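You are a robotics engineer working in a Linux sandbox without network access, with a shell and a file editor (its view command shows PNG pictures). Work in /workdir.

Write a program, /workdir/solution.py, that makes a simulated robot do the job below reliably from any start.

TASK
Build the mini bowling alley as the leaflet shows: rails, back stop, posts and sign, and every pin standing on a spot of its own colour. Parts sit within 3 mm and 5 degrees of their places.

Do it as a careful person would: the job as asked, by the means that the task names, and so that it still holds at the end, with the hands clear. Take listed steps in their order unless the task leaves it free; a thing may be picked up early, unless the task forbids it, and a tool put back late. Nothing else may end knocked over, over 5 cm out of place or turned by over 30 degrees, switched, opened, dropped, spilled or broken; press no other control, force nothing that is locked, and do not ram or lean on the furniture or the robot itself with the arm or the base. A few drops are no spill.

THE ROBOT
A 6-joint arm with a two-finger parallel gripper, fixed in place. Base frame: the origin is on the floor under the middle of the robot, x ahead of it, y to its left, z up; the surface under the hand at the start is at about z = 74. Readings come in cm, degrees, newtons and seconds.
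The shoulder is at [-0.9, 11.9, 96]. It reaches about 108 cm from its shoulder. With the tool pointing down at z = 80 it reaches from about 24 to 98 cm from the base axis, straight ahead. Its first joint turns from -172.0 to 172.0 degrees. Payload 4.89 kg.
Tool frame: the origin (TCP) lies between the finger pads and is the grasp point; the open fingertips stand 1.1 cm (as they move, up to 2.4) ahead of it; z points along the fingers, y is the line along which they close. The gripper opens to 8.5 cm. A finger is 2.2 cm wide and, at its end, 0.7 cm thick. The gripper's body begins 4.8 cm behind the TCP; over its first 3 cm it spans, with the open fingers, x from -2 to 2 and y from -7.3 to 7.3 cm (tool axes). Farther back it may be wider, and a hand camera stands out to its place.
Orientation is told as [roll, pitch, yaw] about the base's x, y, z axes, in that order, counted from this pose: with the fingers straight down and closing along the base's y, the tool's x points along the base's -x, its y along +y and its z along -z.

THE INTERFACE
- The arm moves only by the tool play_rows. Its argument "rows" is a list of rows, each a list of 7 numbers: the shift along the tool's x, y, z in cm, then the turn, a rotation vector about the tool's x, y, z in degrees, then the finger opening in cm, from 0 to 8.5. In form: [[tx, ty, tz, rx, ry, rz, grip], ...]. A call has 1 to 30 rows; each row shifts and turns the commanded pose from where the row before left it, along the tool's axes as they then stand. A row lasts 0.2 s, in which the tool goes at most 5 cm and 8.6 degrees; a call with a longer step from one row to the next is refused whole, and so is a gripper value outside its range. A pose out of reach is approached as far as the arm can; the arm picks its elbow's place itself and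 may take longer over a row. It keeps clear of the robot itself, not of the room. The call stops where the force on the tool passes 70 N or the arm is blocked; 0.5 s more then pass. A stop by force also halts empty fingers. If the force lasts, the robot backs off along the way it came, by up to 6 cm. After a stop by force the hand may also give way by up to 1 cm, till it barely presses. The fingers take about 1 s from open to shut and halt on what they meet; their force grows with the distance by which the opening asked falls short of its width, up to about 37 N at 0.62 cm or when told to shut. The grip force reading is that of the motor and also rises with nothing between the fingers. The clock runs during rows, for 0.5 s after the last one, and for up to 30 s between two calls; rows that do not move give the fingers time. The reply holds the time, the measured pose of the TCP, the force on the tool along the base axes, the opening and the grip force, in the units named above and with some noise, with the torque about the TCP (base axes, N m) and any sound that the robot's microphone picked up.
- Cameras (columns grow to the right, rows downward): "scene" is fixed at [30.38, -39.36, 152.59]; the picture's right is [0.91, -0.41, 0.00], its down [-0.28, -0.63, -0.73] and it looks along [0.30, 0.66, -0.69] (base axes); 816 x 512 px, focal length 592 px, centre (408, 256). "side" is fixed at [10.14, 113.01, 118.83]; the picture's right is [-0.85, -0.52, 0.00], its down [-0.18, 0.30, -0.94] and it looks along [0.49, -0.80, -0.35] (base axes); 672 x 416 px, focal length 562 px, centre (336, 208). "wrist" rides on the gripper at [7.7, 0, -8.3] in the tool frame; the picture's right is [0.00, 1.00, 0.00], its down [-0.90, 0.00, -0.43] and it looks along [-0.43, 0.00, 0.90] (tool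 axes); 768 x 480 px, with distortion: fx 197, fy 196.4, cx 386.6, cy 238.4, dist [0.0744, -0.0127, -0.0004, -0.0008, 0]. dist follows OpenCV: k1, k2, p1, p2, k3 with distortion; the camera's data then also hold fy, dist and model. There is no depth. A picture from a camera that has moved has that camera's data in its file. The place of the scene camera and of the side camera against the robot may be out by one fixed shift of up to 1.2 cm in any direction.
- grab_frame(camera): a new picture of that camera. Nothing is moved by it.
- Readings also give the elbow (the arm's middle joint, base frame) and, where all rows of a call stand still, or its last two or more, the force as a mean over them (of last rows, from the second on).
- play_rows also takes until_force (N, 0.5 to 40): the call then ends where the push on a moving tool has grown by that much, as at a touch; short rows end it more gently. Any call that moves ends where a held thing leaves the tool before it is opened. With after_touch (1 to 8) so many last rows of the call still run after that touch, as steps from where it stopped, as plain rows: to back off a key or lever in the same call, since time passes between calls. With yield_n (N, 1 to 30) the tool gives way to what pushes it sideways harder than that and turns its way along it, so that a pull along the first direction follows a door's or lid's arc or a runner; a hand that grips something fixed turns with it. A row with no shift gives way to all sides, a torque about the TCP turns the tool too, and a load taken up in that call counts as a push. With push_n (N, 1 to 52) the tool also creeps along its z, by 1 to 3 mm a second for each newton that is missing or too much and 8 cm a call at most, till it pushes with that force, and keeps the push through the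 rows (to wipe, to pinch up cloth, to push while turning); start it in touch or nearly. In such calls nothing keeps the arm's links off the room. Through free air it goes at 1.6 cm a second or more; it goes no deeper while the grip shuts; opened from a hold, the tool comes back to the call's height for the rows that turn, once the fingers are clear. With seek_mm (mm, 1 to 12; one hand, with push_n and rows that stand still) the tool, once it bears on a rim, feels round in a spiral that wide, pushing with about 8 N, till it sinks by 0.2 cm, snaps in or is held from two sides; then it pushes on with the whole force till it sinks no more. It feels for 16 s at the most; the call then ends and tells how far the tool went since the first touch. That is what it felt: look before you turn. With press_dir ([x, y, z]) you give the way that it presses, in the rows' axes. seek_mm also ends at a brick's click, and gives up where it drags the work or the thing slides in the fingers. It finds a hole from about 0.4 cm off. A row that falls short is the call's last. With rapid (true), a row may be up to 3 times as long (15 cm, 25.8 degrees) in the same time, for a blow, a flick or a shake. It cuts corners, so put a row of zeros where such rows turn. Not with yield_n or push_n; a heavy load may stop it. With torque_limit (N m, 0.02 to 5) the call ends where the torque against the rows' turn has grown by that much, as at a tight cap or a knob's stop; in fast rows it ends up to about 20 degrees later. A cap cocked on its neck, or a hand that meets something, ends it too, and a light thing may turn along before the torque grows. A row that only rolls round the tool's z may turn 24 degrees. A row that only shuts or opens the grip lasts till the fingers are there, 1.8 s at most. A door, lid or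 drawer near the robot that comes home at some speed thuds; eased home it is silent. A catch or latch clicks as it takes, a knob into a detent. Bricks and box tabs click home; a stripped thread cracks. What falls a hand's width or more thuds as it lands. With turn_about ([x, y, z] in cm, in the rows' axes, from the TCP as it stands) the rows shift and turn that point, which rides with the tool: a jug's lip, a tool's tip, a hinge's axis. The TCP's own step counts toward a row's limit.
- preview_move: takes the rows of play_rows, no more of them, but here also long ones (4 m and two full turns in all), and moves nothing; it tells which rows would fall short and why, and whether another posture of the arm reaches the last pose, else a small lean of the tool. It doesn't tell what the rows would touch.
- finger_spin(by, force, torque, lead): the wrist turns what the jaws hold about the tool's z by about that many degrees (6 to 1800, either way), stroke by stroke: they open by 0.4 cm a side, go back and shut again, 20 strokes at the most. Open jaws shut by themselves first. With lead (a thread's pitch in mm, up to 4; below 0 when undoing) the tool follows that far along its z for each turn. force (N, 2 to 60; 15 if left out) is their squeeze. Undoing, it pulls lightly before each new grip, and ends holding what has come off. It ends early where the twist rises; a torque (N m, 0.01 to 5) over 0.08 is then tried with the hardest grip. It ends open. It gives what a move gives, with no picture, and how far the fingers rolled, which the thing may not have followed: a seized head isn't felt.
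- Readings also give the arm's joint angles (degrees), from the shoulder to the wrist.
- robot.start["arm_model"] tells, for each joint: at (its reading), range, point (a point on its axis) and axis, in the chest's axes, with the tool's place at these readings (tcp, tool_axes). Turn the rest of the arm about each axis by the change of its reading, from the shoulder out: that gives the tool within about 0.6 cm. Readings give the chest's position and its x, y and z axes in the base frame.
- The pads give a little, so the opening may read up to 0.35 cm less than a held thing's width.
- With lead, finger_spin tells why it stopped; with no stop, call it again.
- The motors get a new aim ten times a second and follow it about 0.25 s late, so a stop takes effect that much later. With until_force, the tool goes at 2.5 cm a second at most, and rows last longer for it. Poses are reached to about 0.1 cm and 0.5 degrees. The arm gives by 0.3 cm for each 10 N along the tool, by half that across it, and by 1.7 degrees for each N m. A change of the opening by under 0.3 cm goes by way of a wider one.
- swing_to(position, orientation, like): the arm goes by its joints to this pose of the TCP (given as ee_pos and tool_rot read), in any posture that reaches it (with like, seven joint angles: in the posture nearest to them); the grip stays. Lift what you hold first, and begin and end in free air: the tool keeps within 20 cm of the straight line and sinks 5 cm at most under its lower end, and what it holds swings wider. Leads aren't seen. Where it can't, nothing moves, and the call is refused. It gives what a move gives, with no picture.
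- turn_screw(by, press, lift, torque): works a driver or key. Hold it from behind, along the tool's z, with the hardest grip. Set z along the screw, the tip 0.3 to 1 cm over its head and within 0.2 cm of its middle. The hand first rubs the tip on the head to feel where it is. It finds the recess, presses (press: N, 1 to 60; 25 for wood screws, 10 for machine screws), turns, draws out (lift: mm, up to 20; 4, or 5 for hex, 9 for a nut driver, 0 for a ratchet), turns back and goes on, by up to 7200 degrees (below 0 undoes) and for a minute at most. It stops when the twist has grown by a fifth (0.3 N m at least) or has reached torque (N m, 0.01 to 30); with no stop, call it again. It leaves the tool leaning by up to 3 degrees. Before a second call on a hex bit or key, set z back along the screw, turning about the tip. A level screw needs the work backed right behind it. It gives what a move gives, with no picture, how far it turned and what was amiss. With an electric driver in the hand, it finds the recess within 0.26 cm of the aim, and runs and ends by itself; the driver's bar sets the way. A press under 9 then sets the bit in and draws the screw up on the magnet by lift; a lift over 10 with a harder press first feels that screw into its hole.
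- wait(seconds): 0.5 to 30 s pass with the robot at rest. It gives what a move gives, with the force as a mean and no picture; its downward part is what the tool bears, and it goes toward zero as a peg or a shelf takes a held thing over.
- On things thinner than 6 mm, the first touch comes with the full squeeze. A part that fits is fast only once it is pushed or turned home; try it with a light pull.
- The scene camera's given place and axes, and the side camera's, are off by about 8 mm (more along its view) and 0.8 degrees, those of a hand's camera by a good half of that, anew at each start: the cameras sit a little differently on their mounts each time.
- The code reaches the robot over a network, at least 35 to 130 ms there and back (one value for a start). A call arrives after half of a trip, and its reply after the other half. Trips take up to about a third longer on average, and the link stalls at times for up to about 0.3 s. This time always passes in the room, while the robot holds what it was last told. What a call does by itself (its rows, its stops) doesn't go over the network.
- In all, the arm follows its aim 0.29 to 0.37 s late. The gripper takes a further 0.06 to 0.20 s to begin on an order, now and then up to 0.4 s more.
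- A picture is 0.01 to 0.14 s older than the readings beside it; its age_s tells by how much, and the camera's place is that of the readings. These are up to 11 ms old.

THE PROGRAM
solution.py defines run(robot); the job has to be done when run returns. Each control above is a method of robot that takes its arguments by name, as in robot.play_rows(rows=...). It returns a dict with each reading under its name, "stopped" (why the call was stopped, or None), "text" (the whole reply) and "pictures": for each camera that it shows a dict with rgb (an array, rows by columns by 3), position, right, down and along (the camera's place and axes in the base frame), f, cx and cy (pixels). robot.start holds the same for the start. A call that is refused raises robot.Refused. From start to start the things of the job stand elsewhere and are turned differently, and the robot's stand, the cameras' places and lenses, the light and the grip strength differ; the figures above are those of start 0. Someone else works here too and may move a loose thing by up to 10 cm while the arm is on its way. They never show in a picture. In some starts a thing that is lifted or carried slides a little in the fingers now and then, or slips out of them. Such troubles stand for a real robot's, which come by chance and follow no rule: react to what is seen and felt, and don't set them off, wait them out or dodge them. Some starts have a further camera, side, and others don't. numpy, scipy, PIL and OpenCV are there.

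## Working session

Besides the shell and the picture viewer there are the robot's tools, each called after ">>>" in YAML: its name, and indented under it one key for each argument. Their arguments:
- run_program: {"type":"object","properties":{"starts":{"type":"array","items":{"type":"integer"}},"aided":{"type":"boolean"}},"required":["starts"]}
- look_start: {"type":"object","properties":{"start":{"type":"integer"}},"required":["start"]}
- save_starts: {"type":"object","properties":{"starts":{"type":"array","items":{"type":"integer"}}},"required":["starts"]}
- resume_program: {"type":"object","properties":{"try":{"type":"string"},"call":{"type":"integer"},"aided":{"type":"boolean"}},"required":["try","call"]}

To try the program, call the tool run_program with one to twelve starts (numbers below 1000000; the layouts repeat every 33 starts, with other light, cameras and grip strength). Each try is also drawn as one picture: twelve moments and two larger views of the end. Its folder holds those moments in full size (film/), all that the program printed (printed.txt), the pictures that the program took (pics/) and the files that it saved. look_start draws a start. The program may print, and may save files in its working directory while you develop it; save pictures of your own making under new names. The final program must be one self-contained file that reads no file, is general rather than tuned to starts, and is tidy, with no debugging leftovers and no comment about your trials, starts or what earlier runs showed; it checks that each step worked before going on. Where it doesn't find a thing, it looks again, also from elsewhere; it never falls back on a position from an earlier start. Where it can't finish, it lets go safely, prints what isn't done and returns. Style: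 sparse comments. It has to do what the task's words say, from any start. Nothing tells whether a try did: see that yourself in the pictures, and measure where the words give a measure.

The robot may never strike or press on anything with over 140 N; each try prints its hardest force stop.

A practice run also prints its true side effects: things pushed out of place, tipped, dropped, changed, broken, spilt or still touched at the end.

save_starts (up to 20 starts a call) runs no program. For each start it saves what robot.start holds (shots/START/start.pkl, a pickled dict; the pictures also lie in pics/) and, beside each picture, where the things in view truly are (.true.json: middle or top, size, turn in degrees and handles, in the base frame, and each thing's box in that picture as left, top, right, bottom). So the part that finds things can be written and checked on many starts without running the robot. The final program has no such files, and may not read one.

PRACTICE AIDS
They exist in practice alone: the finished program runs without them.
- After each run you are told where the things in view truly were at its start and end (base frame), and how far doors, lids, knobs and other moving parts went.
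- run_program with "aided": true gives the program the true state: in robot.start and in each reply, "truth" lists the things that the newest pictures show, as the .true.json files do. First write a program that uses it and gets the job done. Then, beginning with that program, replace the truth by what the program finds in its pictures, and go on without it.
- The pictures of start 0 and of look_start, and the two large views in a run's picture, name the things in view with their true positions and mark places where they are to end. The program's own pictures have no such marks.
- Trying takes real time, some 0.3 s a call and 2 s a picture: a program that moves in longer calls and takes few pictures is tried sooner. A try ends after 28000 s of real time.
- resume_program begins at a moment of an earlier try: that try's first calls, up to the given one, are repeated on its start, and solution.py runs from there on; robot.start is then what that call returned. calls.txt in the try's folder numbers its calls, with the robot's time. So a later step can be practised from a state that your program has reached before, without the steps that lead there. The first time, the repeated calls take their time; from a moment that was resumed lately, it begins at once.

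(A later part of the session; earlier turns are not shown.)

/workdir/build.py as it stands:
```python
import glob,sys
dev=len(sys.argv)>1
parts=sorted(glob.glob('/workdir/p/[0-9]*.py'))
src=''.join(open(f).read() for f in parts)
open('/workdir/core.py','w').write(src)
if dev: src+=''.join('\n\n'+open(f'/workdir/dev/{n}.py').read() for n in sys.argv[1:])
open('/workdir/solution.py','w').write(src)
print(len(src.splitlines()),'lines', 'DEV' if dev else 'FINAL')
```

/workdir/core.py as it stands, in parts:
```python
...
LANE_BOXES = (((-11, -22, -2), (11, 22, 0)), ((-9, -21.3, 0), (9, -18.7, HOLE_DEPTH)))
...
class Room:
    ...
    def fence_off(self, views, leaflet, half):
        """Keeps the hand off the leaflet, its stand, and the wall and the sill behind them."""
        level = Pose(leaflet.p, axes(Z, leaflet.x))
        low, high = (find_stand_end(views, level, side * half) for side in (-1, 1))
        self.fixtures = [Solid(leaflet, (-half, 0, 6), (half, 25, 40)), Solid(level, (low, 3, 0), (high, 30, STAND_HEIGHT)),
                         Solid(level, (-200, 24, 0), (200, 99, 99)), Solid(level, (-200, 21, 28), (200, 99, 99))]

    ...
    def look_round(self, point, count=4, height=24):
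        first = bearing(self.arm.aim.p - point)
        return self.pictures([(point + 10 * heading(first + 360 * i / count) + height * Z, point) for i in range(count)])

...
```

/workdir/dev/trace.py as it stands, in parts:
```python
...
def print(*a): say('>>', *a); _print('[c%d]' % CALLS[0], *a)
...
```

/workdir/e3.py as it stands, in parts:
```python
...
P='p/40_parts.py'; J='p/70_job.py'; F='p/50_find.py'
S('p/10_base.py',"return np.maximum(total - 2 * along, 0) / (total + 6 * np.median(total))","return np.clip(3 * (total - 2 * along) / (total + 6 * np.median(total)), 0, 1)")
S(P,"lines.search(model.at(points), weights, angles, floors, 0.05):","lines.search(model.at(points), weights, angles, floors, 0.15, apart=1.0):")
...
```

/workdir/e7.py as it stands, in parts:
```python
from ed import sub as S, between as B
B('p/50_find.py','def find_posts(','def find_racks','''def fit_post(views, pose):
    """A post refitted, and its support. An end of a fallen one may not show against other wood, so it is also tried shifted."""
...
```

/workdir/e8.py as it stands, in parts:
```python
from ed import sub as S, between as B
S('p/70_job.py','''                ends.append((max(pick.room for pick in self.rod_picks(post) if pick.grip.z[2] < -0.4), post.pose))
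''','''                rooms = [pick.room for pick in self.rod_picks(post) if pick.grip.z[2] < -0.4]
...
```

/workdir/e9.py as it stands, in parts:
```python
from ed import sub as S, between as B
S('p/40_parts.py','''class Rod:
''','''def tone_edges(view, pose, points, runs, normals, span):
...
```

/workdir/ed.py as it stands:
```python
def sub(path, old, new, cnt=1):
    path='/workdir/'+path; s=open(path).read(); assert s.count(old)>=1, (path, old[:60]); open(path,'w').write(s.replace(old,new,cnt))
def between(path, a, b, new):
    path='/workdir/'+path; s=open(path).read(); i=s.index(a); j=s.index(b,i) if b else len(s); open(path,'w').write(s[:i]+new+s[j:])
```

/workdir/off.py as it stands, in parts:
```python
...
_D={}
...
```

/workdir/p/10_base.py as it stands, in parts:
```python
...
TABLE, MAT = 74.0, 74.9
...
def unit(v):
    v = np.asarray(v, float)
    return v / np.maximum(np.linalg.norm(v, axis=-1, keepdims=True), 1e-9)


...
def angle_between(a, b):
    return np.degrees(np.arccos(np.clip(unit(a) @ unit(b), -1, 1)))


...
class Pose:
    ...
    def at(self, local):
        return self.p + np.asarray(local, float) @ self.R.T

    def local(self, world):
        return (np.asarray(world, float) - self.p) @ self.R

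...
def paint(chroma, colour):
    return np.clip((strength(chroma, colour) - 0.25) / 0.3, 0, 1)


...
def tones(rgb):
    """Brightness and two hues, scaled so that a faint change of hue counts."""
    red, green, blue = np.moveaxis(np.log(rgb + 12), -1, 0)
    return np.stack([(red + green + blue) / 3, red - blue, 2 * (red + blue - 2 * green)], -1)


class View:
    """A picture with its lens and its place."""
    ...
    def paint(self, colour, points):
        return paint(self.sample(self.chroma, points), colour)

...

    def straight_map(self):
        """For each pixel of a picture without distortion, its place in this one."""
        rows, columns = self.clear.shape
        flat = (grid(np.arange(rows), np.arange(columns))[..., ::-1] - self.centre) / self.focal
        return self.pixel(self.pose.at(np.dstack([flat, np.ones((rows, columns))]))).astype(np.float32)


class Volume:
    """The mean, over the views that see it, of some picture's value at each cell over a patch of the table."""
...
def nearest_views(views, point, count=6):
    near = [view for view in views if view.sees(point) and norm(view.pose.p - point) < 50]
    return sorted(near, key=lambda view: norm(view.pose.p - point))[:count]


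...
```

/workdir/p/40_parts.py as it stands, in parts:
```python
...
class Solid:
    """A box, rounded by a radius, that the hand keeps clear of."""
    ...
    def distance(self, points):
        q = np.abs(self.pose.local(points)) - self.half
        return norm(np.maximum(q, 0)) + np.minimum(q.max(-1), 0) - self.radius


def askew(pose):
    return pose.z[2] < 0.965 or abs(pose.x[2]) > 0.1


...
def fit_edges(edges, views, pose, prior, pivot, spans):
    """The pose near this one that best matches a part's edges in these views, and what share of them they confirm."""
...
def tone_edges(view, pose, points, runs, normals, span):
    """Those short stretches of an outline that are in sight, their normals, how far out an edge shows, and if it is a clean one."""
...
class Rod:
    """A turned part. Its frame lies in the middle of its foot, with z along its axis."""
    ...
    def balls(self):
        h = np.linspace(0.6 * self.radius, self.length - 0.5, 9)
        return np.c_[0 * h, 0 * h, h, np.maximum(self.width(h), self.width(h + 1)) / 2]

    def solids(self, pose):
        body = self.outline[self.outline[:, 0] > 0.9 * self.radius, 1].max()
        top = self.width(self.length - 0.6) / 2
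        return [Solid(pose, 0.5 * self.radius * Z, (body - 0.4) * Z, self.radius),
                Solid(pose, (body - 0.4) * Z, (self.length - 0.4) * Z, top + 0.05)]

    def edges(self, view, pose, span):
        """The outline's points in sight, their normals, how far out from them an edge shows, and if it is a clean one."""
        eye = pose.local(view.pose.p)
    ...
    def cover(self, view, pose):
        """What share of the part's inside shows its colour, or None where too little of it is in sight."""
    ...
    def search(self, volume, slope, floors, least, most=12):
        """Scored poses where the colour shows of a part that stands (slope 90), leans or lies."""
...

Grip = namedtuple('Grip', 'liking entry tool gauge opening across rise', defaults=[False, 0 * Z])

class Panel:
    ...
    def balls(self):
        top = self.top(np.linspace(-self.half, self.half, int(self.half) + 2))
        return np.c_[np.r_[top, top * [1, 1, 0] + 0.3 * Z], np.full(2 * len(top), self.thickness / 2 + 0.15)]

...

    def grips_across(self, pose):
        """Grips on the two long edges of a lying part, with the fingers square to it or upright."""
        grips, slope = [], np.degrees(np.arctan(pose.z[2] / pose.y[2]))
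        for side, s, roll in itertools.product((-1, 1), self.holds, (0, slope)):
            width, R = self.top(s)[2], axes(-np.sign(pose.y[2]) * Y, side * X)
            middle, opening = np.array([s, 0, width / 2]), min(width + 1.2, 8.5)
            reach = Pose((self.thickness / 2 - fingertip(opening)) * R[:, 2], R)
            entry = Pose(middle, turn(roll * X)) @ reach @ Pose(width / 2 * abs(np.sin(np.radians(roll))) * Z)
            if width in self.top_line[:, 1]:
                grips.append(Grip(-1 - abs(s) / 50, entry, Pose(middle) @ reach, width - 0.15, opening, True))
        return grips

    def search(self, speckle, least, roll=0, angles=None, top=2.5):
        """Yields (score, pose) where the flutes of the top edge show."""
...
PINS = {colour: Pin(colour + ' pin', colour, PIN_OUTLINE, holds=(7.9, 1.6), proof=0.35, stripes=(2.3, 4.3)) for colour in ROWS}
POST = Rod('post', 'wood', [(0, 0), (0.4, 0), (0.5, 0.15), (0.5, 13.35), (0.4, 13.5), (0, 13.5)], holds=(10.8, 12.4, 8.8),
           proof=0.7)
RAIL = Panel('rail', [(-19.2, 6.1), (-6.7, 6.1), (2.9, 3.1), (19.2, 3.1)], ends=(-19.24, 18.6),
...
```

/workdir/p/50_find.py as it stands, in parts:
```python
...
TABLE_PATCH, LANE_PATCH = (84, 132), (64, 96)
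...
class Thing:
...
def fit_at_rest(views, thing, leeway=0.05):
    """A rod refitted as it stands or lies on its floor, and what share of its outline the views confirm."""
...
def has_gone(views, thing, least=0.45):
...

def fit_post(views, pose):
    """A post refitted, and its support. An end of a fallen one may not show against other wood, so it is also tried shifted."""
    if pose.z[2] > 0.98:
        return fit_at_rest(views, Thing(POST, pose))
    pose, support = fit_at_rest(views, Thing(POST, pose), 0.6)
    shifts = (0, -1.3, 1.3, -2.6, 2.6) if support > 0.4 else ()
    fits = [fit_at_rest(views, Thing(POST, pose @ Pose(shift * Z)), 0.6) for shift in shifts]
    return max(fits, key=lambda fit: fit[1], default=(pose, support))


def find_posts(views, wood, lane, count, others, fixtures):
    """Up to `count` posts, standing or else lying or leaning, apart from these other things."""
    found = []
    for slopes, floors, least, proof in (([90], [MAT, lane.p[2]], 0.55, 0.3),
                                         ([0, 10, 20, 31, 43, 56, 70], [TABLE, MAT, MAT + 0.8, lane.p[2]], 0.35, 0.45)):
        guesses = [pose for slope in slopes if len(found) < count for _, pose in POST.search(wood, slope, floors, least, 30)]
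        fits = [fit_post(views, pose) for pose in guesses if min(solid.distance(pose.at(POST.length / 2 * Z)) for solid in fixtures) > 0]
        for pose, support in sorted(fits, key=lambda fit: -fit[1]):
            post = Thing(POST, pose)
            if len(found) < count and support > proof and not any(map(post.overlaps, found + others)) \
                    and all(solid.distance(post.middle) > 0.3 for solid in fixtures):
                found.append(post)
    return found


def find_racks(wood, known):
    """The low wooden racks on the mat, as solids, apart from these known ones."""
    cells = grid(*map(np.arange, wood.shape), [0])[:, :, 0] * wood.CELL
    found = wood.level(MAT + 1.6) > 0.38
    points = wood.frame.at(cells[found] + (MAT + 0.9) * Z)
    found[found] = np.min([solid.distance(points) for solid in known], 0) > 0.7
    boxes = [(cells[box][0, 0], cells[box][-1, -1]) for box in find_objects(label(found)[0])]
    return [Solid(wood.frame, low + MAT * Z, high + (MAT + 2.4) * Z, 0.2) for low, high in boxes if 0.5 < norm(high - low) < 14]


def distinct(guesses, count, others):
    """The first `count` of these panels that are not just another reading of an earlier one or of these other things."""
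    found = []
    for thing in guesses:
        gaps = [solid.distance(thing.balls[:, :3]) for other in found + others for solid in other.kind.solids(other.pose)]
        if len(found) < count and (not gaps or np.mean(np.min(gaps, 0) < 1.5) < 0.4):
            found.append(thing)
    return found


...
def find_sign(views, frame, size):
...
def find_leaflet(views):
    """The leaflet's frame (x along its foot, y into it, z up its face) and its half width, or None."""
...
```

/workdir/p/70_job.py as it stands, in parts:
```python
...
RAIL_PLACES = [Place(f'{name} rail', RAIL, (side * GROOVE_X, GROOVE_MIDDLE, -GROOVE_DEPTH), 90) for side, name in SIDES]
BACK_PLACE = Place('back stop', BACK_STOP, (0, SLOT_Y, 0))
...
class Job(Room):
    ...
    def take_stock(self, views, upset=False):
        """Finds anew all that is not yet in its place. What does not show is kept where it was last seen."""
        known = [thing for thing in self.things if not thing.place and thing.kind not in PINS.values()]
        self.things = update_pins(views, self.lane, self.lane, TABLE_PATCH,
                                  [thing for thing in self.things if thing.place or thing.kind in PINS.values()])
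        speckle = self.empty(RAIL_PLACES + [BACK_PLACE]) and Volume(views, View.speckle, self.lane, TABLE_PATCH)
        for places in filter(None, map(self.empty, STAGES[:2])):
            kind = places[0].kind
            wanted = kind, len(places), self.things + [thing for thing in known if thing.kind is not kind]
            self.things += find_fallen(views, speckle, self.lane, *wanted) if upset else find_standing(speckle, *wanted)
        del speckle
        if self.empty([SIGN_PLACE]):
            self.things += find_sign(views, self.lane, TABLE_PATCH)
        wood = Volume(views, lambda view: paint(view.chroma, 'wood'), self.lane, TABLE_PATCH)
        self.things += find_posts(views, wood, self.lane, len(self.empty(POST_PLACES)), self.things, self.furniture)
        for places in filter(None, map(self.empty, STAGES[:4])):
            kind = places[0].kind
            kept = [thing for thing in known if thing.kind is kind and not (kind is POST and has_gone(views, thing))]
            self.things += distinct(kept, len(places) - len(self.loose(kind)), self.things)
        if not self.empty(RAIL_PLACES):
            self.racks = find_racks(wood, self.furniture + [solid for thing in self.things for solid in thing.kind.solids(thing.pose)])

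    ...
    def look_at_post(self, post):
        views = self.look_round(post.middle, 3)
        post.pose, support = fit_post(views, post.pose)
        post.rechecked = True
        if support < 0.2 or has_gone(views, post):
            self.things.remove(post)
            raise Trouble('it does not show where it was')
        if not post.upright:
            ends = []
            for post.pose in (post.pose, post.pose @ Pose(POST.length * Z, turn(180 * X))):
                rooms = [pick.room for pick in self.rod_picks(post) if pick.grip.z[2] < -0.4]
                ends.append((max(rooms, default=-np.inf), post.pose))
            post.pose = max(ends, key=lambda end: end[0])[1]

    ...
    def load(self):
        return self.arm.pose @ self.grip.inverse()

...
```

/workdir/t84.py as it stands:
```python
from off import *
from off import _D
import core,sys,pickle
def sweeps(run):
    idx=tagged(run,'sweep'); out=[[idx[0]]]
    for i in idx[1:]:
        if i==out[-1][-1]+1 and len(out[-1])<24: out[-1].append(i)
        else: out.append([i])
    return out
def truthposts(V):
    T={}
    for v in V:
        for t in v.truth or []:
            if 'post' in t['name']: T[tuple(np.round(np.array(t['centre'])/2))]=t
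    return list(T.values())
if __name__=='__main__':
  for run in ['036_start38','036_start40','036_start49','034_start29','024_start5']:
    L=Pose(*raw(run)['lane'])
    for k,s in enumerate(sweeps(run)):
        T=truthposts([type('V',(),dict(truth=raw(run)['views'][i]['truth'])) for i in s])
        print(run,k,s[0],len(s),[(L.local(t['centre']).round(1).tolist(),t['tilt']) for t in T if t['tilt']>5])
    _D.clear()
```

View /workdir/v/a.png

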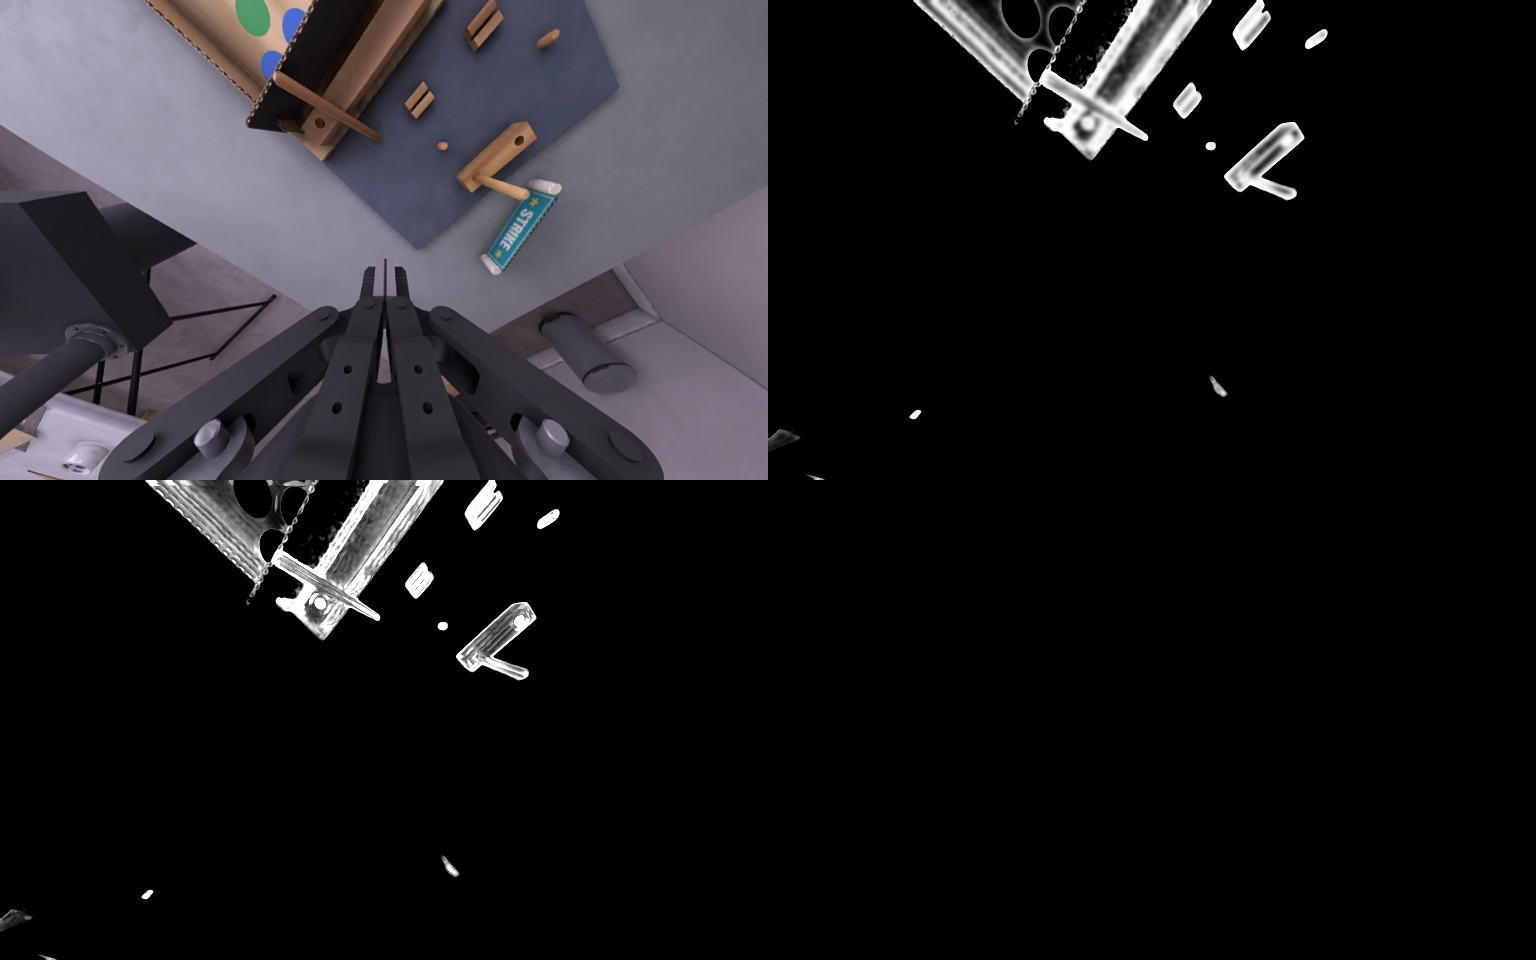

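```bash
cd /workdir; cat > e10.py <<'E'
from ed import sub as S, between as B
S('p/10_base.py','''    def straight_map(self):''','''    def thin_wood(self):
        """Marks wood near edges, so that a dowel stands out even against a board."""
        right, down = np.gradient(cv2.GaussianBlur(tones(self.rgb), (0, 0), 1.0), axis=(1, 0))
        edges = np.clip(np.sqrt((right ** 2 + down ** 2).sum(-1)) / 0.04 - 0.3, 0, 1)
        return paint(self.chroma, 'wood') * cv2.GaussianBlur(edges, (0, 0), 2.0)

    def straight_map(self):''')
S('p/40_parts.py','''Grip = namedtuple(''','''class Post(Rod):
    def contour(self, view, pose, span):
        """Like `edges`, but by any change of tone, which also shows against other wood."""
        eye, ends = pose.local(view.pose.p), np.outer([0, self.length], Z)
        across = unit(np.cross(Z, eye))
        axis, sides = np.outer(np.repeat(np.linspace(1, self.length - 1, 8), 2), Z), np.tile([across, -across], (8, 1))
        out = unit(np.cross(ends - eye, across))
        out *= np.sign(out[:, 2:]) * [[-1], [1]]
        points = np.r_[axis + self.radius * sides, np.repeat(ends + 0.35 * unit(out * [1, 1, 0]), 2, 0)]
        runs = np.repeat([1.5 * Z, 0.4 * across], [16, 4], 0)
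        return tone_edges(view, pose, points, runs, np.r_[sides, np.repeat(out, 2, 0)], span)

    def fit_fallen(self, views, pose):
        """The pose near this one that best matches the outline, and how well that and the colour confirm it."""
        def fit(guess):
            return fit_edges(self.contour, views, guess, (1, 1, 1, 8, 8, 1e-3), self.length / 2 * Z, (0.8, 0.5, 0.3, 0.3))

        views = nearest_views(views, pose.at(self.length / 2 * Z), 10)
        if len(views) < 3:
            return pose, 0.0
        pose, support = fit(pose)
        if support > 0.55:
            pose, support = max((fit(pose @ Pose(shift * Z)) for shift in (0, -1, 1, -2.2, 2.2)), key=lambda found: found[1])
        covers = [cover for cover in (self.cover(view, pose) for view in views) if cover is not None]
        return pose, support * np.mean(covers or 0)


Grip = namedtuple(''')
S('p/40_parts.py',"POST = Rod('post'","POST = Post('post'")
S('p/40_parts.py',"""holds=(10.8, 12.4, 8.8),
           proof""","""holds=(10.8, 12.4, 8.8),
            proof""")
S('p/40_parts.py','''    def grips_across(self, pose):
        grips = []
        for side, lean''','''    def solids(self, pose):
        if not askew(pose):
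            return super().solids(pose)
        return [Solid(pose, -6.3 * X, 6.3 * X + self.height * Z, 0.18)] + [Solid(pose, (x, 0, 0.4), (x, 0, 4.2), 0.8) for x in (-7, 7)]

    def grips_across(self, pose):
        grips = []
        for side, lean''')
B('p/50_find.py','def fit_post(','def find_racks','''def find_posts(views, wood, lane, count, others, fixtures):
    """Up to `count` posts, standing or else lying or leaning, apart from these other things and the fixtures."""
    solids = [Solid(lane, *box) for box in LANE_BOXES] + [solid for thing in others for solid in thing.kind.solids(thing.pose)]

    def in_the_open(pose):
        axis = pose.at(POST.balls()[:, :3])
        return np.median(np.min([solid.distance(axis) for solid in solids] + [solid.distance(axis) - 2 for solid in fixtures], 0)) > 0.1

    def proven(fits, proof):
        return [Thing(POST, pose) for pose, support in sorted(fits, key=lambda fit: -fit[1]) if support > proof and in_the_open(pose)]

    guesses = POST.search(wood, 90, [MAT, lane.p[2]], 0.55, 50) if count else []
    found = distinct(proven([fit_at_rest(views, Thing(POST, pose)) for _, pose in guesses], 0.3), count, placed(others, POST))
    if len(found) < count:
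        thin, floors = Volume(views, View.thin_wood, lane, TABLE_PATCH), [TABLE, MAT, MAT + 0.8, lane.p[2], lane.p[2] + 0.8]
        guesses = [pose for slope in (0, 10, 20, 31, 43, 56, 70) for _, pose in POST.search(thin, slope, floors, 0.25, 60)]
        fits = [POST.fit_fallen(views, pose) for pose in guesses if in_the_open(pose)]
        found += distinct(proven(fits, 0.66), count - len(found), found + placed(others, POST))
    return found


''')
S('p/50_find.py','placed(others, POST))\n    if len','posts)\n    if len')
S('p/50_find.py','found + placed(others, POST))','found + posts)')
S('p/50_find.py','''
    def in_the_open(pose):''','''    posts = [thing for thing in others if thing.kind is POST]

    def in_the_open(pose):''')
S('p/50_find.py','"""The first `count` of these panels that','"""The first `count` of these things that')
S('p/70_job.py','self.things, self.furniture)\n        for places','self.things, self.fixtures)\n        for places')
S('p/70_job.py','''        views = self.look_round(post.middle, 3)
        post.pose, support = fit_post(views, post.pose)
        post.rechecked = True
        if support < 0.2 or has_gone(views, post):
''','''        fallen = post.pose.z[2] < 0.99
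        views = self.look_round(post.middle, 3 + 2 * fallen)
        post.pose, support = POST.fit_fallen(views, post.pose) if fallen else fit_at_rest(views, post)
        post.rechecked = True
        if support < (0.5 if fallen else 0.2) or has_gone(views, post):
''')
E
python e10.py; python build.py log trace drop; cat > t88.py <<'E'
from t84 import *
from off import _D
import sys
CASES=[('036_start38',k) for k in (0,1,2,3,4,9)]+[('036_start40',k) for k in (1,5)]+[('036_start49',k) for k in (1,2)]+[('034_start29',4),('034_start29',6),('024_start5',1)]
for run,k in CASES[int(sys.argv[1])::2]:
    if run not in _D: _D.clear()
    V0,L,_=load(run,idx=sweeps(run)[0])
    j=Job.__new__(Job); j.lane=L; j.fence_off(V0,*find_leaflet(V0)); del V0
    V,L,_=load(run,idx=sweeps(run)[k]); T=truthposts(V)
    wood=Volume(V,lambda view: paint(view.chroma,'wood'),L,TABLE_PATCH)
    others=[Thing(p.kind,L@p.pose) for p in RAIL_PLACES+[BACK_PLACE]]+find_sign(V,L,TABLE_PATCH)
    t0=time.time(); F=find_posts(V,wood,L,3,others,j.fixtures)
    print(run,k,[(L.local(t['centre']).round(1).tolist(),t['tilt']) for t in T],'%.0fs'%(time.time()-t0),'\n    ',[(L.local(f.pose.at(6.75*Z)).round(1).tolist(),round(angle_between(f.pose.z,Z)),float(round(POST.fit_fallen(V,f.pose)[1],2))) for f in F],flush=True)
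E
python t88.py 0 > a0.txt & python t88.py 1 > a1.txt; wait; cat a0.txt a1.txt
```

```text
2259 lines DEV
036_start38 0 [([2.5, -38.5, 5.3], 0), ([8.6, -38.5, 5.3], 0)] 35s 
     [([8.6, -38.4, 5.2], 0, 0.79), ([2.6, -38.5, 5.2], 0, 0.82)]
036_start38 2 [([2.6, -38.5, 5.3], 0), ([-4.7, -21.4, 3.8], 43)] 26s 
     [([2.6, -38.4, 5.2], 0, 0.73), ([19.8, 13.5, 6.0], 38, 0.82), ([18.7, -5.4, 7.5], 39, 0.0)]
036_start38 4 [([2.6, -38.5, 5.3], 0), ([-4.7, -21.4, 3.8], 43)] 31s 
     [([2.6, -38.5, 5.2], 0, 0.72), ([-4.7, -21.3, 3.8], 42, 0.84), ([18.4, 3.7, 10.4], 26, 0.0)]
036_start40 1 [([2.9, -38.4, 5.3], 0), ([2.3, -33.2, 1.7], 84)] 35s 
     [([2.9, -38.3, 5.2], 0, 0.7), ([2.4, -33.2, 1.7], 84, 0.86)]
036_start49 1 [([3.2, -38.6, 5.3], 0), ([3.1, -30.8, 0.2], 80)] 37s 
     [([3.2, -38.6, 5.2], 0, 0.66), ([3.2, -30.7, 0.2], 79, 0.92)]
034_start29 4 [([2.5, -25.6, 1.7], 66), ([-7.0, -19.9, 6.7], 0)] 39s 
     [([-7.0, -20.0, 6.7], 0, 0.72), ([2.5, -25.6, 1.7], 65, 0.92)]
024_start5 1 [([-7.0, -20.0, 6.7], 0), ([0.7, -27.4, -0.2], 84)] 37s 
     [([-7.0, -20.0, 6.7], 0, 0.61), ([0.7, -27.5, -0.1], 82, 0.88)]
036_start38 1 [([2.6, -38.5, 5.3], 0), ([-4.7, -21.4, 3.8], 43)] 34s 
     [([2.6, -38.4, 5.2], 0, 0.75), ([-4.7, -21.3, 3.7], 42, 0.69)]
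036_start38 3 [([2.6, -38.5, 5.3], 0), ([-4.7, -21.4, 3.8], 43)] 35s 
     [([2.6, -38.1, 5.1], 3, 0.67), ([-4.7, -21.2, 3.8], 42, 0.8)]
036_start38 9 [([-7.0, -20.0, 6.8], 1), ([-4.7, -24.6, 1.9], 64)] 29s 
     [([-7.0, -20.0, 6.6], 1, 0.57), ([19.8, -0.1, 5.9], 38, 0.83), ([18.2, -3.3, 8.1], 37, 0.83)]
036_start40 5 [([-7.1, -19.9, 6.7], 0), ([2.3, -33.2, 1.7], 84)] 36s 
     [([2.4, -33.2, 1.7], 85, 0.87)]
036_start49 2 [([3.2, -38.6, 5.3], 0), ([3.1, -30.8, 0.2], 80)] 27s 
     [([3.2, -38.6, 5.3], 0, 0.73), ([3.2, -30.8, 0.2], 79, 0.94)]
034_start29 6 [([2.5, -25.6, 1.7], 66), ([-7.0, -19.9, 6.7], 0)] 38s 
     [([-6.9, -20.0, 6.7], 0, 0.71), ([2.5, -25.6, 1.7], 66, 0.85)]
```

```bash
cd /workdir; cat > e11.py <<'E'
from ed import sub as S, between as B
B('p/40_parts.py','''        views = nearest_views(views, pose.at(self.length / 2 * Z), 10)
''','''Grip = namedtuple(''','''        views = nearest_views(views, pose.at(self.length / 2 * Z), 10)
        sights = unit(pose.local(np.reshape([view.pose.p for view in views], (-1, 3)))[:, :2])
        if len(views) < 3 or np.abs(sights @ sights.T).min() > 0.96:
            return pose, 0.0
        pose, support = fit(pose)
        if support > 0.55:
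            pose, support = max((fit(pose @ Pose(shift * Z)) for shift in (0, -1, 1, -2.2, 2.2)), key=lambda found: found[1])
        _, normals, offsets, clean = map(np.concatenate, zip(*(self.contour(view, pose, 0.3) for view in views)))
        ends = (clean & (np.abs(offsets) < 0.13))[np.abs(normals[:, 2]) > 0.01]
        covers = [cover for cover in (self.cover(view, pose) for view in views) if cover is not None]
        return pose, support * np.mean(covers or 0) * (0.6 + 0.4 * ends.sum() / max(len(ends), 1))


''')
S('p/40_parts.py','and how well that and the colour confirm it."""\n        def fit(guess):\n            return fit_edges(self.contour','and how well that, the ends and the colour confirm it."""\n        def fit(guess):\n            return fit_edges(self.contour')
S('p/50_find.py','proven(fits, 0.66)','proven(fits, 0.6)')
S('p/70_job.py','''        post.pose, support = POST.fit_fallen(views, post.pose) if fallen else fit_at_rest(views, post)
''','''        if not fallen:
            post.pose = Pose(post.middle) @ Pose(-POST.balls()[:, :3].mean(0))
        post.pose, support = POST.fit_fallen(views, post.pose) if fallen else fit_at_rest(views, post)
''')
S('p/70_job.py','(0.5 if fallen else 0.2)','(0.45 if fallen else 0.2)')
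E
python e11.py; python build.py log trace drop; python t88.py 0 > a0.txt & python t88.py 1 > a1.txt; wait; cat a0.txt a1.txt; cat > t89.py <<'E'
from t84 import *
V,L,_=load('036_start38',idx=sweeps('036_start38')[3])
wood=Volume(V,lambda view: paint(view.chroma,'wood'),L,TABLE_PATCH)
for i,(s,p) in enumerate(POST.search(wood, 90, [MAT, L.p[2]], 0.3, 50)):
    if L.local(p.p)[1]<-30: print(i,round(s,2),L.local(p.p),fit_at_rest(V,Thing(POST,p))[1])
print([L.local(v.pose.p) for v in nearest_views(V,L.at([2.6,-38.5,5]))])
E
python t89.py
```

```text
2264 lines DEV
036_start38 0 [([2.5, -38.5, 5.3], 0), ([8.6, -38.5, 5.3], 0)] 41s 
     [([8.6, -38.4, 5.2], 0, 0.69), ([2.6, -38.5, 5.2], 0, 0.71)]
036_start38 2 [([2.6, -38.5, 5.3], 0), ([-4.7, -21.4, 3.8], 43)] 32s 
     [([2.6, -38.4, 5.2], 0, 0.62), ([-4.7, -21.3, 3.7], 42, 0.73)]
036_start38 4 [([2.6, -38.5, 5.3], 0), ([-4.7, -21.4, 3.8], 43)] 35s 
     [([2.6, -38.5, 5.2], 0, 0.65), ([-4.7, -21.3, 3.8], 42, 0.8)]
036_start40 1 [([2.9, -38.4, 5.3], 0), ([2.3, -33.2, 1.7], 84)] 54s 
     [([2.9, -38.3, 5.2], 0, 0.56), ([2.4, -33.2, 1.7], 84, 0.83)]
036_start49 1 [([3.2, -38.6, 5.3], 0), ([3.1, -30.8, 0.2], 80)] 58s 
     [([3.2, -38.6, 5.2], 0, 0.49), ([3.2, -30.7, 0.2], 79, 0.9)]
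034_start29 4 [([2.5, -25.6, 1.7], 66), ([-7.0, -19.9, 6.7], 0)] 62s 
     [([-7.0, -20.0, 6.7], 0, 0.63), ([2.5, -25.6, 1.7], 65, 0.83)]
024_start5 1 [([-7.0, -20.0, 6.7], 0), ([0.7, -27.4, -0.2], 84)] 62s 
     [([-7.0, -20.0, 6.7], 0, 0.45), ([0.7, -27.5, -0.1], 82, 0.78)]
036_start38 1 [([2.6, -38.5, 5.3], 0), ([-4.7, -21.4, 3.8], 43)] 38s 
     [([2.6, -38.4, 5.2], 0, 0.68), ([-4.7, -21.3, 3.7], 42, 0.65)]
036_start38 3 [([2.6, -38.5, 5.3], 0), ([-4.7, -21.4, 3.8], 43)] 43s 
     [([2.6, -38.1, 5.1], 3, 0.56), ([-4.7, -21.2, 3.8], 42, 0.78)]
036_start38 9 [([-7.0, -20.0, 6.8], 1), ([-4.7, -24.6, 1.9], 64)] 33s 
     [([-7.0, -20.0, 6.6], 1, 0.47), ([-4.7, -24.6, 1.9], 63, 0.75)]
036_start40 5 [([-7.1, -19.9, 6.7], 0), ([2.3, -33.2, 1.7], 84)] 53s 
     [([2.4, -33.2, 1.7], 85, 0.87)]
036_start49 2 [([3.2, -38.6, 5.3], 0), ([3.1, -30.8, 0.2], 80)] 42s 
     [([3.2, -38.6, 5.3], 0, 0.52), ([3.2, -30.8, 0.2], 79, 0.94)]
034_start29 6 [([2.5, -25.6, 1.7], 66), ([-7.0, -19.9, 6.7], 0)] 64s 
     [([-6.9, -20.0, 6.7], 0, 0.6), ([2.5, -25.6, 1.7], 66, 0.72)]
0 0.86 [  2.4  -38.    -1.41] 0.5035460992907801
1 0.66 [  2.8  -39.6   -1.41] 0.3867403314917127
7 0.44 [  2.   -36.    -1.41] 0.13179916317991633
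[array([  4.07, -40.77,  30.18]), array([ -7.85, -41.11,  30.09]), array([  3.7 , -26.91,  29.92]), array([ -8.03, -27.03,  30.16]), array([  4.01, -13.04,  30.  ]), array([ -7.9 , -13.12,  29.93])]
```

```bash
cd /workdir; cat > t89.py <<'E'
from t84 import *
V,L,_=load('036_start38',idx=sweeps('036_start38')[3])
th=Thing(POST,L@Pose((2.4,-38,-1.41)))
for i in range(3):
    th.pose,s=fit_at_rest(V,th); print(L.local(th.middle),angle_between(th.pose.z,Z),s)
V,L,_=load('036_start38',idx=range(144,147))
th=Thing(POST,L@Pose((2.6,-38.1,-1.5)))
for i in range(3):
    th.pose,s=fit_at_rest(V,th); print(L.local(th.middle),angle_between(th.pose.z,Z),s)
    print('   tone',[(L.local(p.at(6.75*Z)),angle_between(p.z,Z),s) for p,s in [POST.fit_fallen(V,th.pose)]])
E
python t89.py; grep -n "pin" runs/036_start38/trace.txt | sed 's/  */ /g' | cut -c1-200 | sed -n 1,60p
```

```text
[  2.58 -38.15   5.02] 2.6421833568993964 0.5106382978723404
[  2.57 -38.08   4.99] 3.7170605623829602 0.5254629629629629
[  2.56 -38.07   4.99] 3.9771602403927355 0.5243619489559165
[  2.59 -38.46   5.1 ] 0.10066501665381149 0.5550660792951542
   tone [(array([  2.6 , -38.43,   7.83]), np.float64(0.681054855342993), np.float64(0.7139201321554262))]
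[  2.59 -38.46   5.08] 0.14473871399506527 0.5555555555555556
   tone [(array([  2.6 , -38.43,   7.83]), np.float64(0.682120608853782), np.float64(0.7139201321554262))]
[  2.59 -38.46   5.08] 0.17317716656388457 0.5511111111111111
   tone [(array([  2.6 , -38.44,   7.96]), np.float64(0.5880448635483155), np.float64(0.6178582202111614))]
74:[1262 c643 p290] take blue pin [-4.31 33.78 -1.41] tilt 0/0 s 0.0 open 3.6 e[0.04 0.12 0.05] t0.0/0
75:[1275 c649 p291] DROP blue pin [-6.72 -9.97 17.44]
76:[1276 c650 p291] >> pin: a move was stopped: test drop
78:[1293 c660 p295] pins b(3.32,37.22) b(12.43,49.57) b(-10.05,32.89) g(-23.60,43.85) g(7.96,37.87) g(16.07,40.65) y(18.20,28.98) yL(-1.02,45.00) r(-9.97,26.89) bL(-5.88,-5.32)
79:[1302 c662 p296] take blue pin [ 3.4 37.2 -1.37] tilt 0/0 s 0.0 open 3.6 e[0.15 0.08 0.09] t0.4/0
81:[1332 c675 p299] take blue pin [12.46 49.61 -2.29] tilt 0/0 s -0.0 open 3.6 e[0.04 0.06 0.08] t0.1/0
85:[1369 c692 p302] take blue pin [-9.98 32.86 -1.41] tilt 0/0 s 0.0 open 3.6 e[0.03 0.04 0.05] t0.0/0
87:[1395 c705 p305] take blue pin [ 0.04 10.95 0. ] tilt 0/0 s 0.0 open 3.6 e[ 0.1 -0.01 0.06] t0.0/0
89:[1418 c718 p308] take blue pin [ 0.07 11.02 0. ] tilt 0/0 s 0.0 open 3.6 e[0.13 0.06 0.06] t0.0/0
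91:[1447 c731 p311] take green pin [-23.52 43.79 -2.35] tilt 0/0 s 0.0 open 3.6 e[ 0.05 -0.08 0.02] t0.1/0
94:[1486 c746 p314] take green pin [ 7.97 37.89 -1.41] tilt 0/0 s 0.0 open 3.6 e[0.09 0.07 0.05] t0.0/0
95:[1498 c752 p315] DROP green pin [ 6.16 14.36 17.55]
96:[1500 c753 p315] >> pin: a move was stopped: test drop
98:[1515 c763 p319] pins b*(-0.12,-0.08) b*(-0.09,-0.01) b(-0.08,10.99) g*(-0.12,0.00) g(16.07,40.65) y(18.20,28.98) yL(-1.02,45.00) r(-9.97,26.81) bL(-5.88,-5.32)
101:[1645 c813 p344] take green pin [16.1 40.63 -1.41] tilt 0/0 s 0.0 open 3.6 e[ 0.01 -0.01 0.05] t0.0/0
106:[1698 c832 p347] take yellow pin [18.32 29.06 -1.41] tilt 0/0 s 0.0 open 3.6 e[0.05 0.08 0.05] t0.0/0
108:[1733 c845 p350] take green pin [12.04 33.59 0.14] tilt 90/1 s 1.3 open 3.6 e[-0. -0.03 -0.01] t90.8/90
109:[1749 c852 p352] load green pin d [-0. -0. -0.] [-0. -0. 0.] at [ 4.43 11.89 11.51] e[0.06 0.02 0.03] t89.9/89
113:[1777 c864 p354] take green pin [ 4.15 11.77 1.45] tilt 45/45 s 1.3 open 3.6 e[-0.04 -0.03 -0.02] t89.8/90
114:[1793 c871 p356] load green pin d [-0. -0. -0.] [ 0. -0. -0.] at [ 4.48 16.05 9.98] e[-0.04 -0.06 0.04] t0.3/0
116:[1812 c879 p358] take green pin [ 4.57 15.94 -0. ] tilt 0/0 s -0.0 open 3.6 e[-0.04 0.03 0.06] t0.0/0
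118:[1841 c892 p361] take yellow pin [-4.54 15.96 -0. ] tilt 0/0 s -0.0 open 3.6 e[-0.03 -0.03 0.06] t0.0/0
121:[1872 c907 p364] take yellow pin [-4.43 16.07 0. ] tilt 0/0 s 0.0 open 3.6 e[0.01 0.02 0.06] t0.0/0
123:[1907 c920 p367] take green pin [-0.13 -9.02 0. ] tilt 0/0 s 0.0 open 3.6 e[0.02 0.03 0.06] t0.0/0
125:[1932 c933 p370] take green pin [-4.47 7.08 0. ] tilt 0/0 s 0.0 open 3.6 e[-0.02 0.08 0.06] t0.0/0
127:[1964 c946 p373] take blue pin [ 2.06 -12.95 0. ] tilt 0/0 s 0.0 open 3.6 e[-0.05 0.06 0.06] t0.0/0
129:[1985 c959 p376] take blue pin [-4.47 7. 0. ] tilt 0/0 s 0.0 open 3.6 e[-0.02 0. 0.06] t0.0/0
131:[2017 c972 p379] take green pin [ 4.49 -9.08 0. ] tilt 0/0 s 0.0 open 3.6 e[-0.03 -0.03 0.06] t0.0/0
133:[2040 c985 p382] take green pin [-4.46 6.97 0. ] tilt 0/0 s 0.0 open 3.6 e[0.06 0.04 0.06] t0.0/0
135:[2070 c996 p384] >> pin: no room for the hand
137:[2088 c1006 p388] pins b*(-0.05,-0.04) b*(-0.12,0.03) b(-0.15,10.91) g*(0.04,-0.09) g*(-0.10,-0.13) y(-4.42,15.90) yL(-1.01,45.01) r(-9.96,26.90) bL(-5.92,-5.34) g(4.39,15.99)
138:[2101 c1006 p388] >> pin: no room for the hand
140:[2124 c1016 p392] pins b*(-0.05,-0.02) b*(-0.12,0.02) g*(0.06,-0.08) g*(-0.07,-0.12) y(-4.38,15.87) yL(-1.01,45.01) r(-9.96,26.90) bL(-5.97,-5.34) g(4.39,15.99) b(0.03,10.74)
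141:[2130 c1018 p393] take blue pin [-0.1 11.05 -0.08] tilt 0/0 s -0.0 open 3.6 e[-0.03 0.1 -0.02] t0.0/0
143:[2151 c1031 p396] take blue pin [ 0. 10.99 0. ] tilt 0/0 s 0.0 open 3.6 e[-0. 0.11 0.06] t0.0/0
145:[2172 c1044 p399] take blue pin [-0.02 10.96 0. ] tilt 0/0 s 0.0 open 3.6 e[-0.03 0.07 0.06] t0.0/0
147:[2199 c1055 p401] >> pin: no room for the hand
149:[2217 c1065 p405] pins b*(-0.05,-0.02) b*(-0.12,0.02) g*(0.06,-0.08) g*(-0.07,-0.12) y(-4.41,15.96) yL(-0.99,44.97) r(-9.98,26.82) bL(-5.97,-5.34) g(4.47,16.05) b(0.02,11.06)
150:[2229 c1065 p405] >> pin: no room for the hand
```

```bash
cd /workdir; cat mock.py | head -70; for r in 40 49; do grep -n "DROP\|pins \|take .*tilt [1-9]" runs/036_start$r/trace.txt | sed 's/  */ /g' | cut -c1-200 | sed -n 2,22p; done
```

```text
from off import *
def make_job(s,flip=False,built=True,jit=2.6):
    class R: start=pickle.load(open(f'/workdir/shots/{s}/start.pkl','rb'))
    j=Job(R()); o,a=true_lane(s); j.lane=L=Pose(o,turn(np.degrees(a)*Z))
    up=L.R@[np.sin(np.radians(30)),0,np.cos(np.radians(30))]; normal=L.R@[np.cos(np.radians(30)),0,-np.sin(np.radians(30))]
    import core; core.find_stand_end=lambda v,l,s: np.sign(s)*26.2; j.fence_off([],Pose(L.at([18.3,jit,-2.3]),axes(up,unit(np.cross(normal,Z)))),20.7); j.fixtures[1].pose=j.fixtures[1].pose.moved(-jit*L.y)
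    for t in truth(s):
        if 'pin' in t['name']:
            k=PINS[t['name'].split()[0]]; c=np.array(t['centre'])
            if t['tilt']<45: j.things.append(Thing(k,Pose(c-4.22*Z)))
            else:
                d=heading(t['yaw']+90.); d=d*np.sign(d@(c-L.at([4.6,30,0])))*(-1 if flip else 1)
                j.things.append(Thing(k,Pose(c-4.25*d,axes(d,Z))))
    if built:
        for st in STAGES[:4]:
            for p in st: t=Thing(p.kind,L@p.pose); t.place=p; j.things.append(t)
    def go(*goals,step=2): j.arm.aim=j.arm.pose=goals[-1]
    j.go=go
    go(Pose(L.at([0,-10,26]),axes(-Z,-X)))
    return j
def dry(j,verbose=False):
    out=[]
    for st in STAGES[4:]:
        for _ in range(30):
            if not j.empty(st): break
            try:
                (rod,pick,pose),place=j.choose_move(j.empty(st))
                room,tool,back,j.arm.grip=pick[:4]; j.arm.opening=j.arm.grip
                j.travel(tool.moved(back)); j.go(tool)
                rod.pose=Pose(rod.pose.p,axes(rod.pose.z,np.cross(rod.pose.z,tool.y))); rod.moves+=1
                j.held,j.grip,rod.place=rod,rod.pose.inverse()@tool,None; j.arm.opening=rod.kind.width(pick.hold)
                tilt=angle_between(tool.z,-rod.pose.z)
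                j.go(tool.moved(5*Z))
                if not rod.upright: j.travel((pose@j.grip).moved(10*Z))
                j.travel((pose@j.grip).moved(3*Z)); j.held=None
                was=rod.upright; rod.pose,rod.place=pose,place; j.go((pose@j.grip)@Pose(-5*Z))
                if not place or not was or room<0.4: out.append('%s%s%.0f%s(%.1f)'%(rod.kind.name[0],'' if was else 'L' if pick.hold>5 else 'Lbody',tilt,'' if place else '>S' if rod.upright else '>L',room))
            except Trouble as e:
                out.append('TROUBLE %s: %s'%(e,[(t.kind.name[0],j.lane.local(t.middle)[:2].round(0).tolist(),round(norm((t.middle-j.kin.base)[:2]))) for t in j.things if not t.place and any(p.kind is t.kind for p in st)])); j.held=None; break
    return out
if __name__=='__main__':
    import sys
    from multiprocessing import Pool
    def one(a):
        t=time.time(); j=make_job(*a)
        if a[1] and all(t.upright for t in j.things): return None
        r=dry(j); return '%s %s %.0fs %s'%(a[0],'flip' if a[1] else '',time.time()-t,' '.join(r))
    ss=[int(a) for a in sys.argv[1:]] or range(33)
    with Pool(2) as p:
        for r in p.imap(one,[(s,f) for s in ss for f in (False,True)]):
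            if r: print(r,flush=True)
71:[1104 c593 p264] DROP blue pin [-3.49 25.16 17.6 ]
74:[1121 c604 p268] pins b(15.98,31.49) bL(-12.37,32.16) g(31.96,31.93) g(-9.84,40.76) g(16.25,22.46) y(17.10,38.25) y(-1.47,39.62) r(-4.06,34.04) b(-9.93,47.16)
81:[1319 c681 p299] take blue pin [-12.33 32.21 -0.87] tilt 45/45 s 1.3 open 3.6 e[ 0. 0.08 -0.02] t89.7/90
84:[1372 c704 p306] pins b*(-0.10,-0.10) b*(0.13,0.02) g(31.97,31.92) g(-9.87,40.71) g(16.30,22.46) y(17.15,38.16) y(-1.46,39.58) r(-4.04,34.05) b*(-0.09,0.01)
86:[1391 c712 p308] DROP green pin [-9.3 34.85 17.42]
89:[1408 c723 p312] pins b*(-0.10,-0.10) b*(0.13,0.02) g(31.97,31.92) g(16.38,22.49) y(17.14,38.24) y(-1.48,39.60) r(-4.06,34.07) b*(-0.09,0.01) b(-3.42,24.85) g(-10.01,40.62)
92:[1447 c744 p319] pins b*(-0.17,-0.06) b*(0.12,-0.00) g(31.97,31.92) g(16.38,22.49) y(17.14,38.24) y(-1.48,39.60) r(-4.06,34.07) b*(-0.11,0.01) b(6.55,-12.72) g(-10.01,40.62)
99:[1532 c786 p329] take green pin [31.98 31.87 -2.37] tilt 45/45 s -0.9 open 3.6 e[0.06 0.01 0.01] t0.2/0
100:[1543 c792 p330] DROP green pin [21.99 18.06 22.86]
103:[1558 c803 p334] pins b*(-0.17,-0.06) b(2.46,-12.57) g(-4.20,-8.72) y(17.12,38.21) y(-1.48,39.60) r(-4.06,34.07) b*(-0.11,0.01) b*(0.00,-0.03) g(0.30,-8.78) gL(11.99,17.38)
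110:[1645 c844 p344] take green pin [11.96 17.35 0.07] tilt 55/31 s 1.4 open 4.7 e[ 0.05 -0.01 -0.03] t86.2/85
113:[1685 c860 p348] take green pin [-0.24 6.87 1.44] tilt 45/45 s -1.3 open 3.6 e[-0.03 -0.06 -0.02] t89.8/90
118:[1745 c888 p355] take yellow pin [17.1 38.16 -1.47] tilt 15/15 s -0.3 open 3.6 e[-0.01 0.03 0.01] t0.3/0
119:[1757 c894 p356] DROP yellow pin [ 9.95 29.81 32.61]
122:[1772 c905 p360] pins b*(-0.17,-0.06) b*(0.06,-0.13) g*(-0.08,0.01) y*(-0.04,-0.01) r(-3.99,34.02) b*(-0.11,0.01) b*(0.00,-0.03) g*(-0.01,-0.15) g*(0.00,0.00) y(11.27,32.53)
128:[1842 c943 p372] pins b*(-0.12,-0.10) b*(0.02,-0.09) g*(-0.07,0.06) y*(-0.04,0.04) r*(0.06,-0.01) b*(-0.11,0.05) b*(-0.01,-0.01) g*(0.01,-0.07) g*(0.03,-0.00) y*(-0.02,0.08)
84:[1320 c625 p278] DROP blue pin [ 7.85 48.11 17.52]
87:[1337 c636 p282] pins b(3.61,27.88) b(35.65,33.92) b(-8.43,27.82) g(20.38,42.63) g(12.91,29.12) g(-8.85,34.87) y(1.22,51.09) y(-0.60,33.21) r(-8.06,40.13) bL(10.19,50.83)
96:[1416 c672 p289] take blue pin [35.52 33.93 -2.33] tilt 30/30 s 0.6 open 3.6 e[-0.02 0.01 0.02] t0.3/0
98:[1457 c687 p292] take blue pin [10.18 50.83 -0.76] tilt 115/25 s 1.5 open 3.6 e[-0.01 -0.02 -0. ] t90.6/90
99:[1467 c693 p293] DROP blue pin [11.78 45.78 7.42]
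102:[1489 c704 p297] pins b*(0.07,0.06) b*(-0.03,-0.00) b*(-0.06,-0.11) g(20.36,42.62) g(12.87,29.17) g(-8.85,34.87) y(1.20,51.09) y(-0.66,33.16) r(-8.07,40.14) bL(14.19,47.60)
103:[1499 c706 p298] take blue pin [14.18 47.62 -0.84] tilt 115/25 s 1.4 open 3.6 e[-0.02 0.06 -0.05] t90.2/90
106:[1530 c721 p302] take blue pin [-3.02 7.65 1.36] tilt 44/45 s 1.3 open 3.6 e[-0.2 -0.07 -0.08] t89.3/90
110:[1570 c742 p309] pins b(-6.57,-12.79) b*(0.04,0.02) b*(0.01,-0.08) g(20.54,42.60) g(13.02,29.18) g(-8.69,34.92) y(1.40,51.12) y(-0.50,33.20) r(-7.90,40.19) b(6.87,-12.67)
119:[1668 c796 p322] take green pin [20.51 42.61 -1.48] tilt 15/15 s 0.3 open 3.6 e[ 0. 0.06 -0.02] t0.5/0
120:[1681 c802 p323] DROP green pin [ 5.61 15.3 32.48]
124:[1697 c813 p327] pins b(-6.84,-12.68) b*(0.04,0.18) b*(-0.03,0.01) g(-4.39,-8.68) g*(0.03,0.09) y(1.42,51.03) y(-0.50,33.10) r(-7.89,40.11) b*(-0.04,0.14) gL(8.47,24.45)
130:[1753 c843 p334] take green pin [ 8.56 24.49 0.11] tilt 64/26 s -1.5 open 3.6 e[0.06 0.02 0.05] t89.5/90
138:[1830 c881 p342] DROP yellow pin [-0.06 27.19 17.55]
141:[1847 c892 p346] pins b*(0.06,-0.00) b*(0.04,0.18) b*(-0.03,0.01) g*(-0.05,-0.16) g*(0.03,0.09) y*(0.05,-0.00) r(-7.94,40.16) b*(-0.04,0.14) g*(0.00,-0.00) y(-0.41,33.17)
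147:[1912 c930 p358] pins b*(0.08,-0.00) b*(-0.03,0.05) b*(-0.10,-0.11) g*(-0.04,-0.12) g*(-0.03,0.04) y*(-0.02,0.06) r(-0.14,-1.34) b*(-0.07,0.05) g*(-0.05,-0.02) y*(-0.02,0.05)
```

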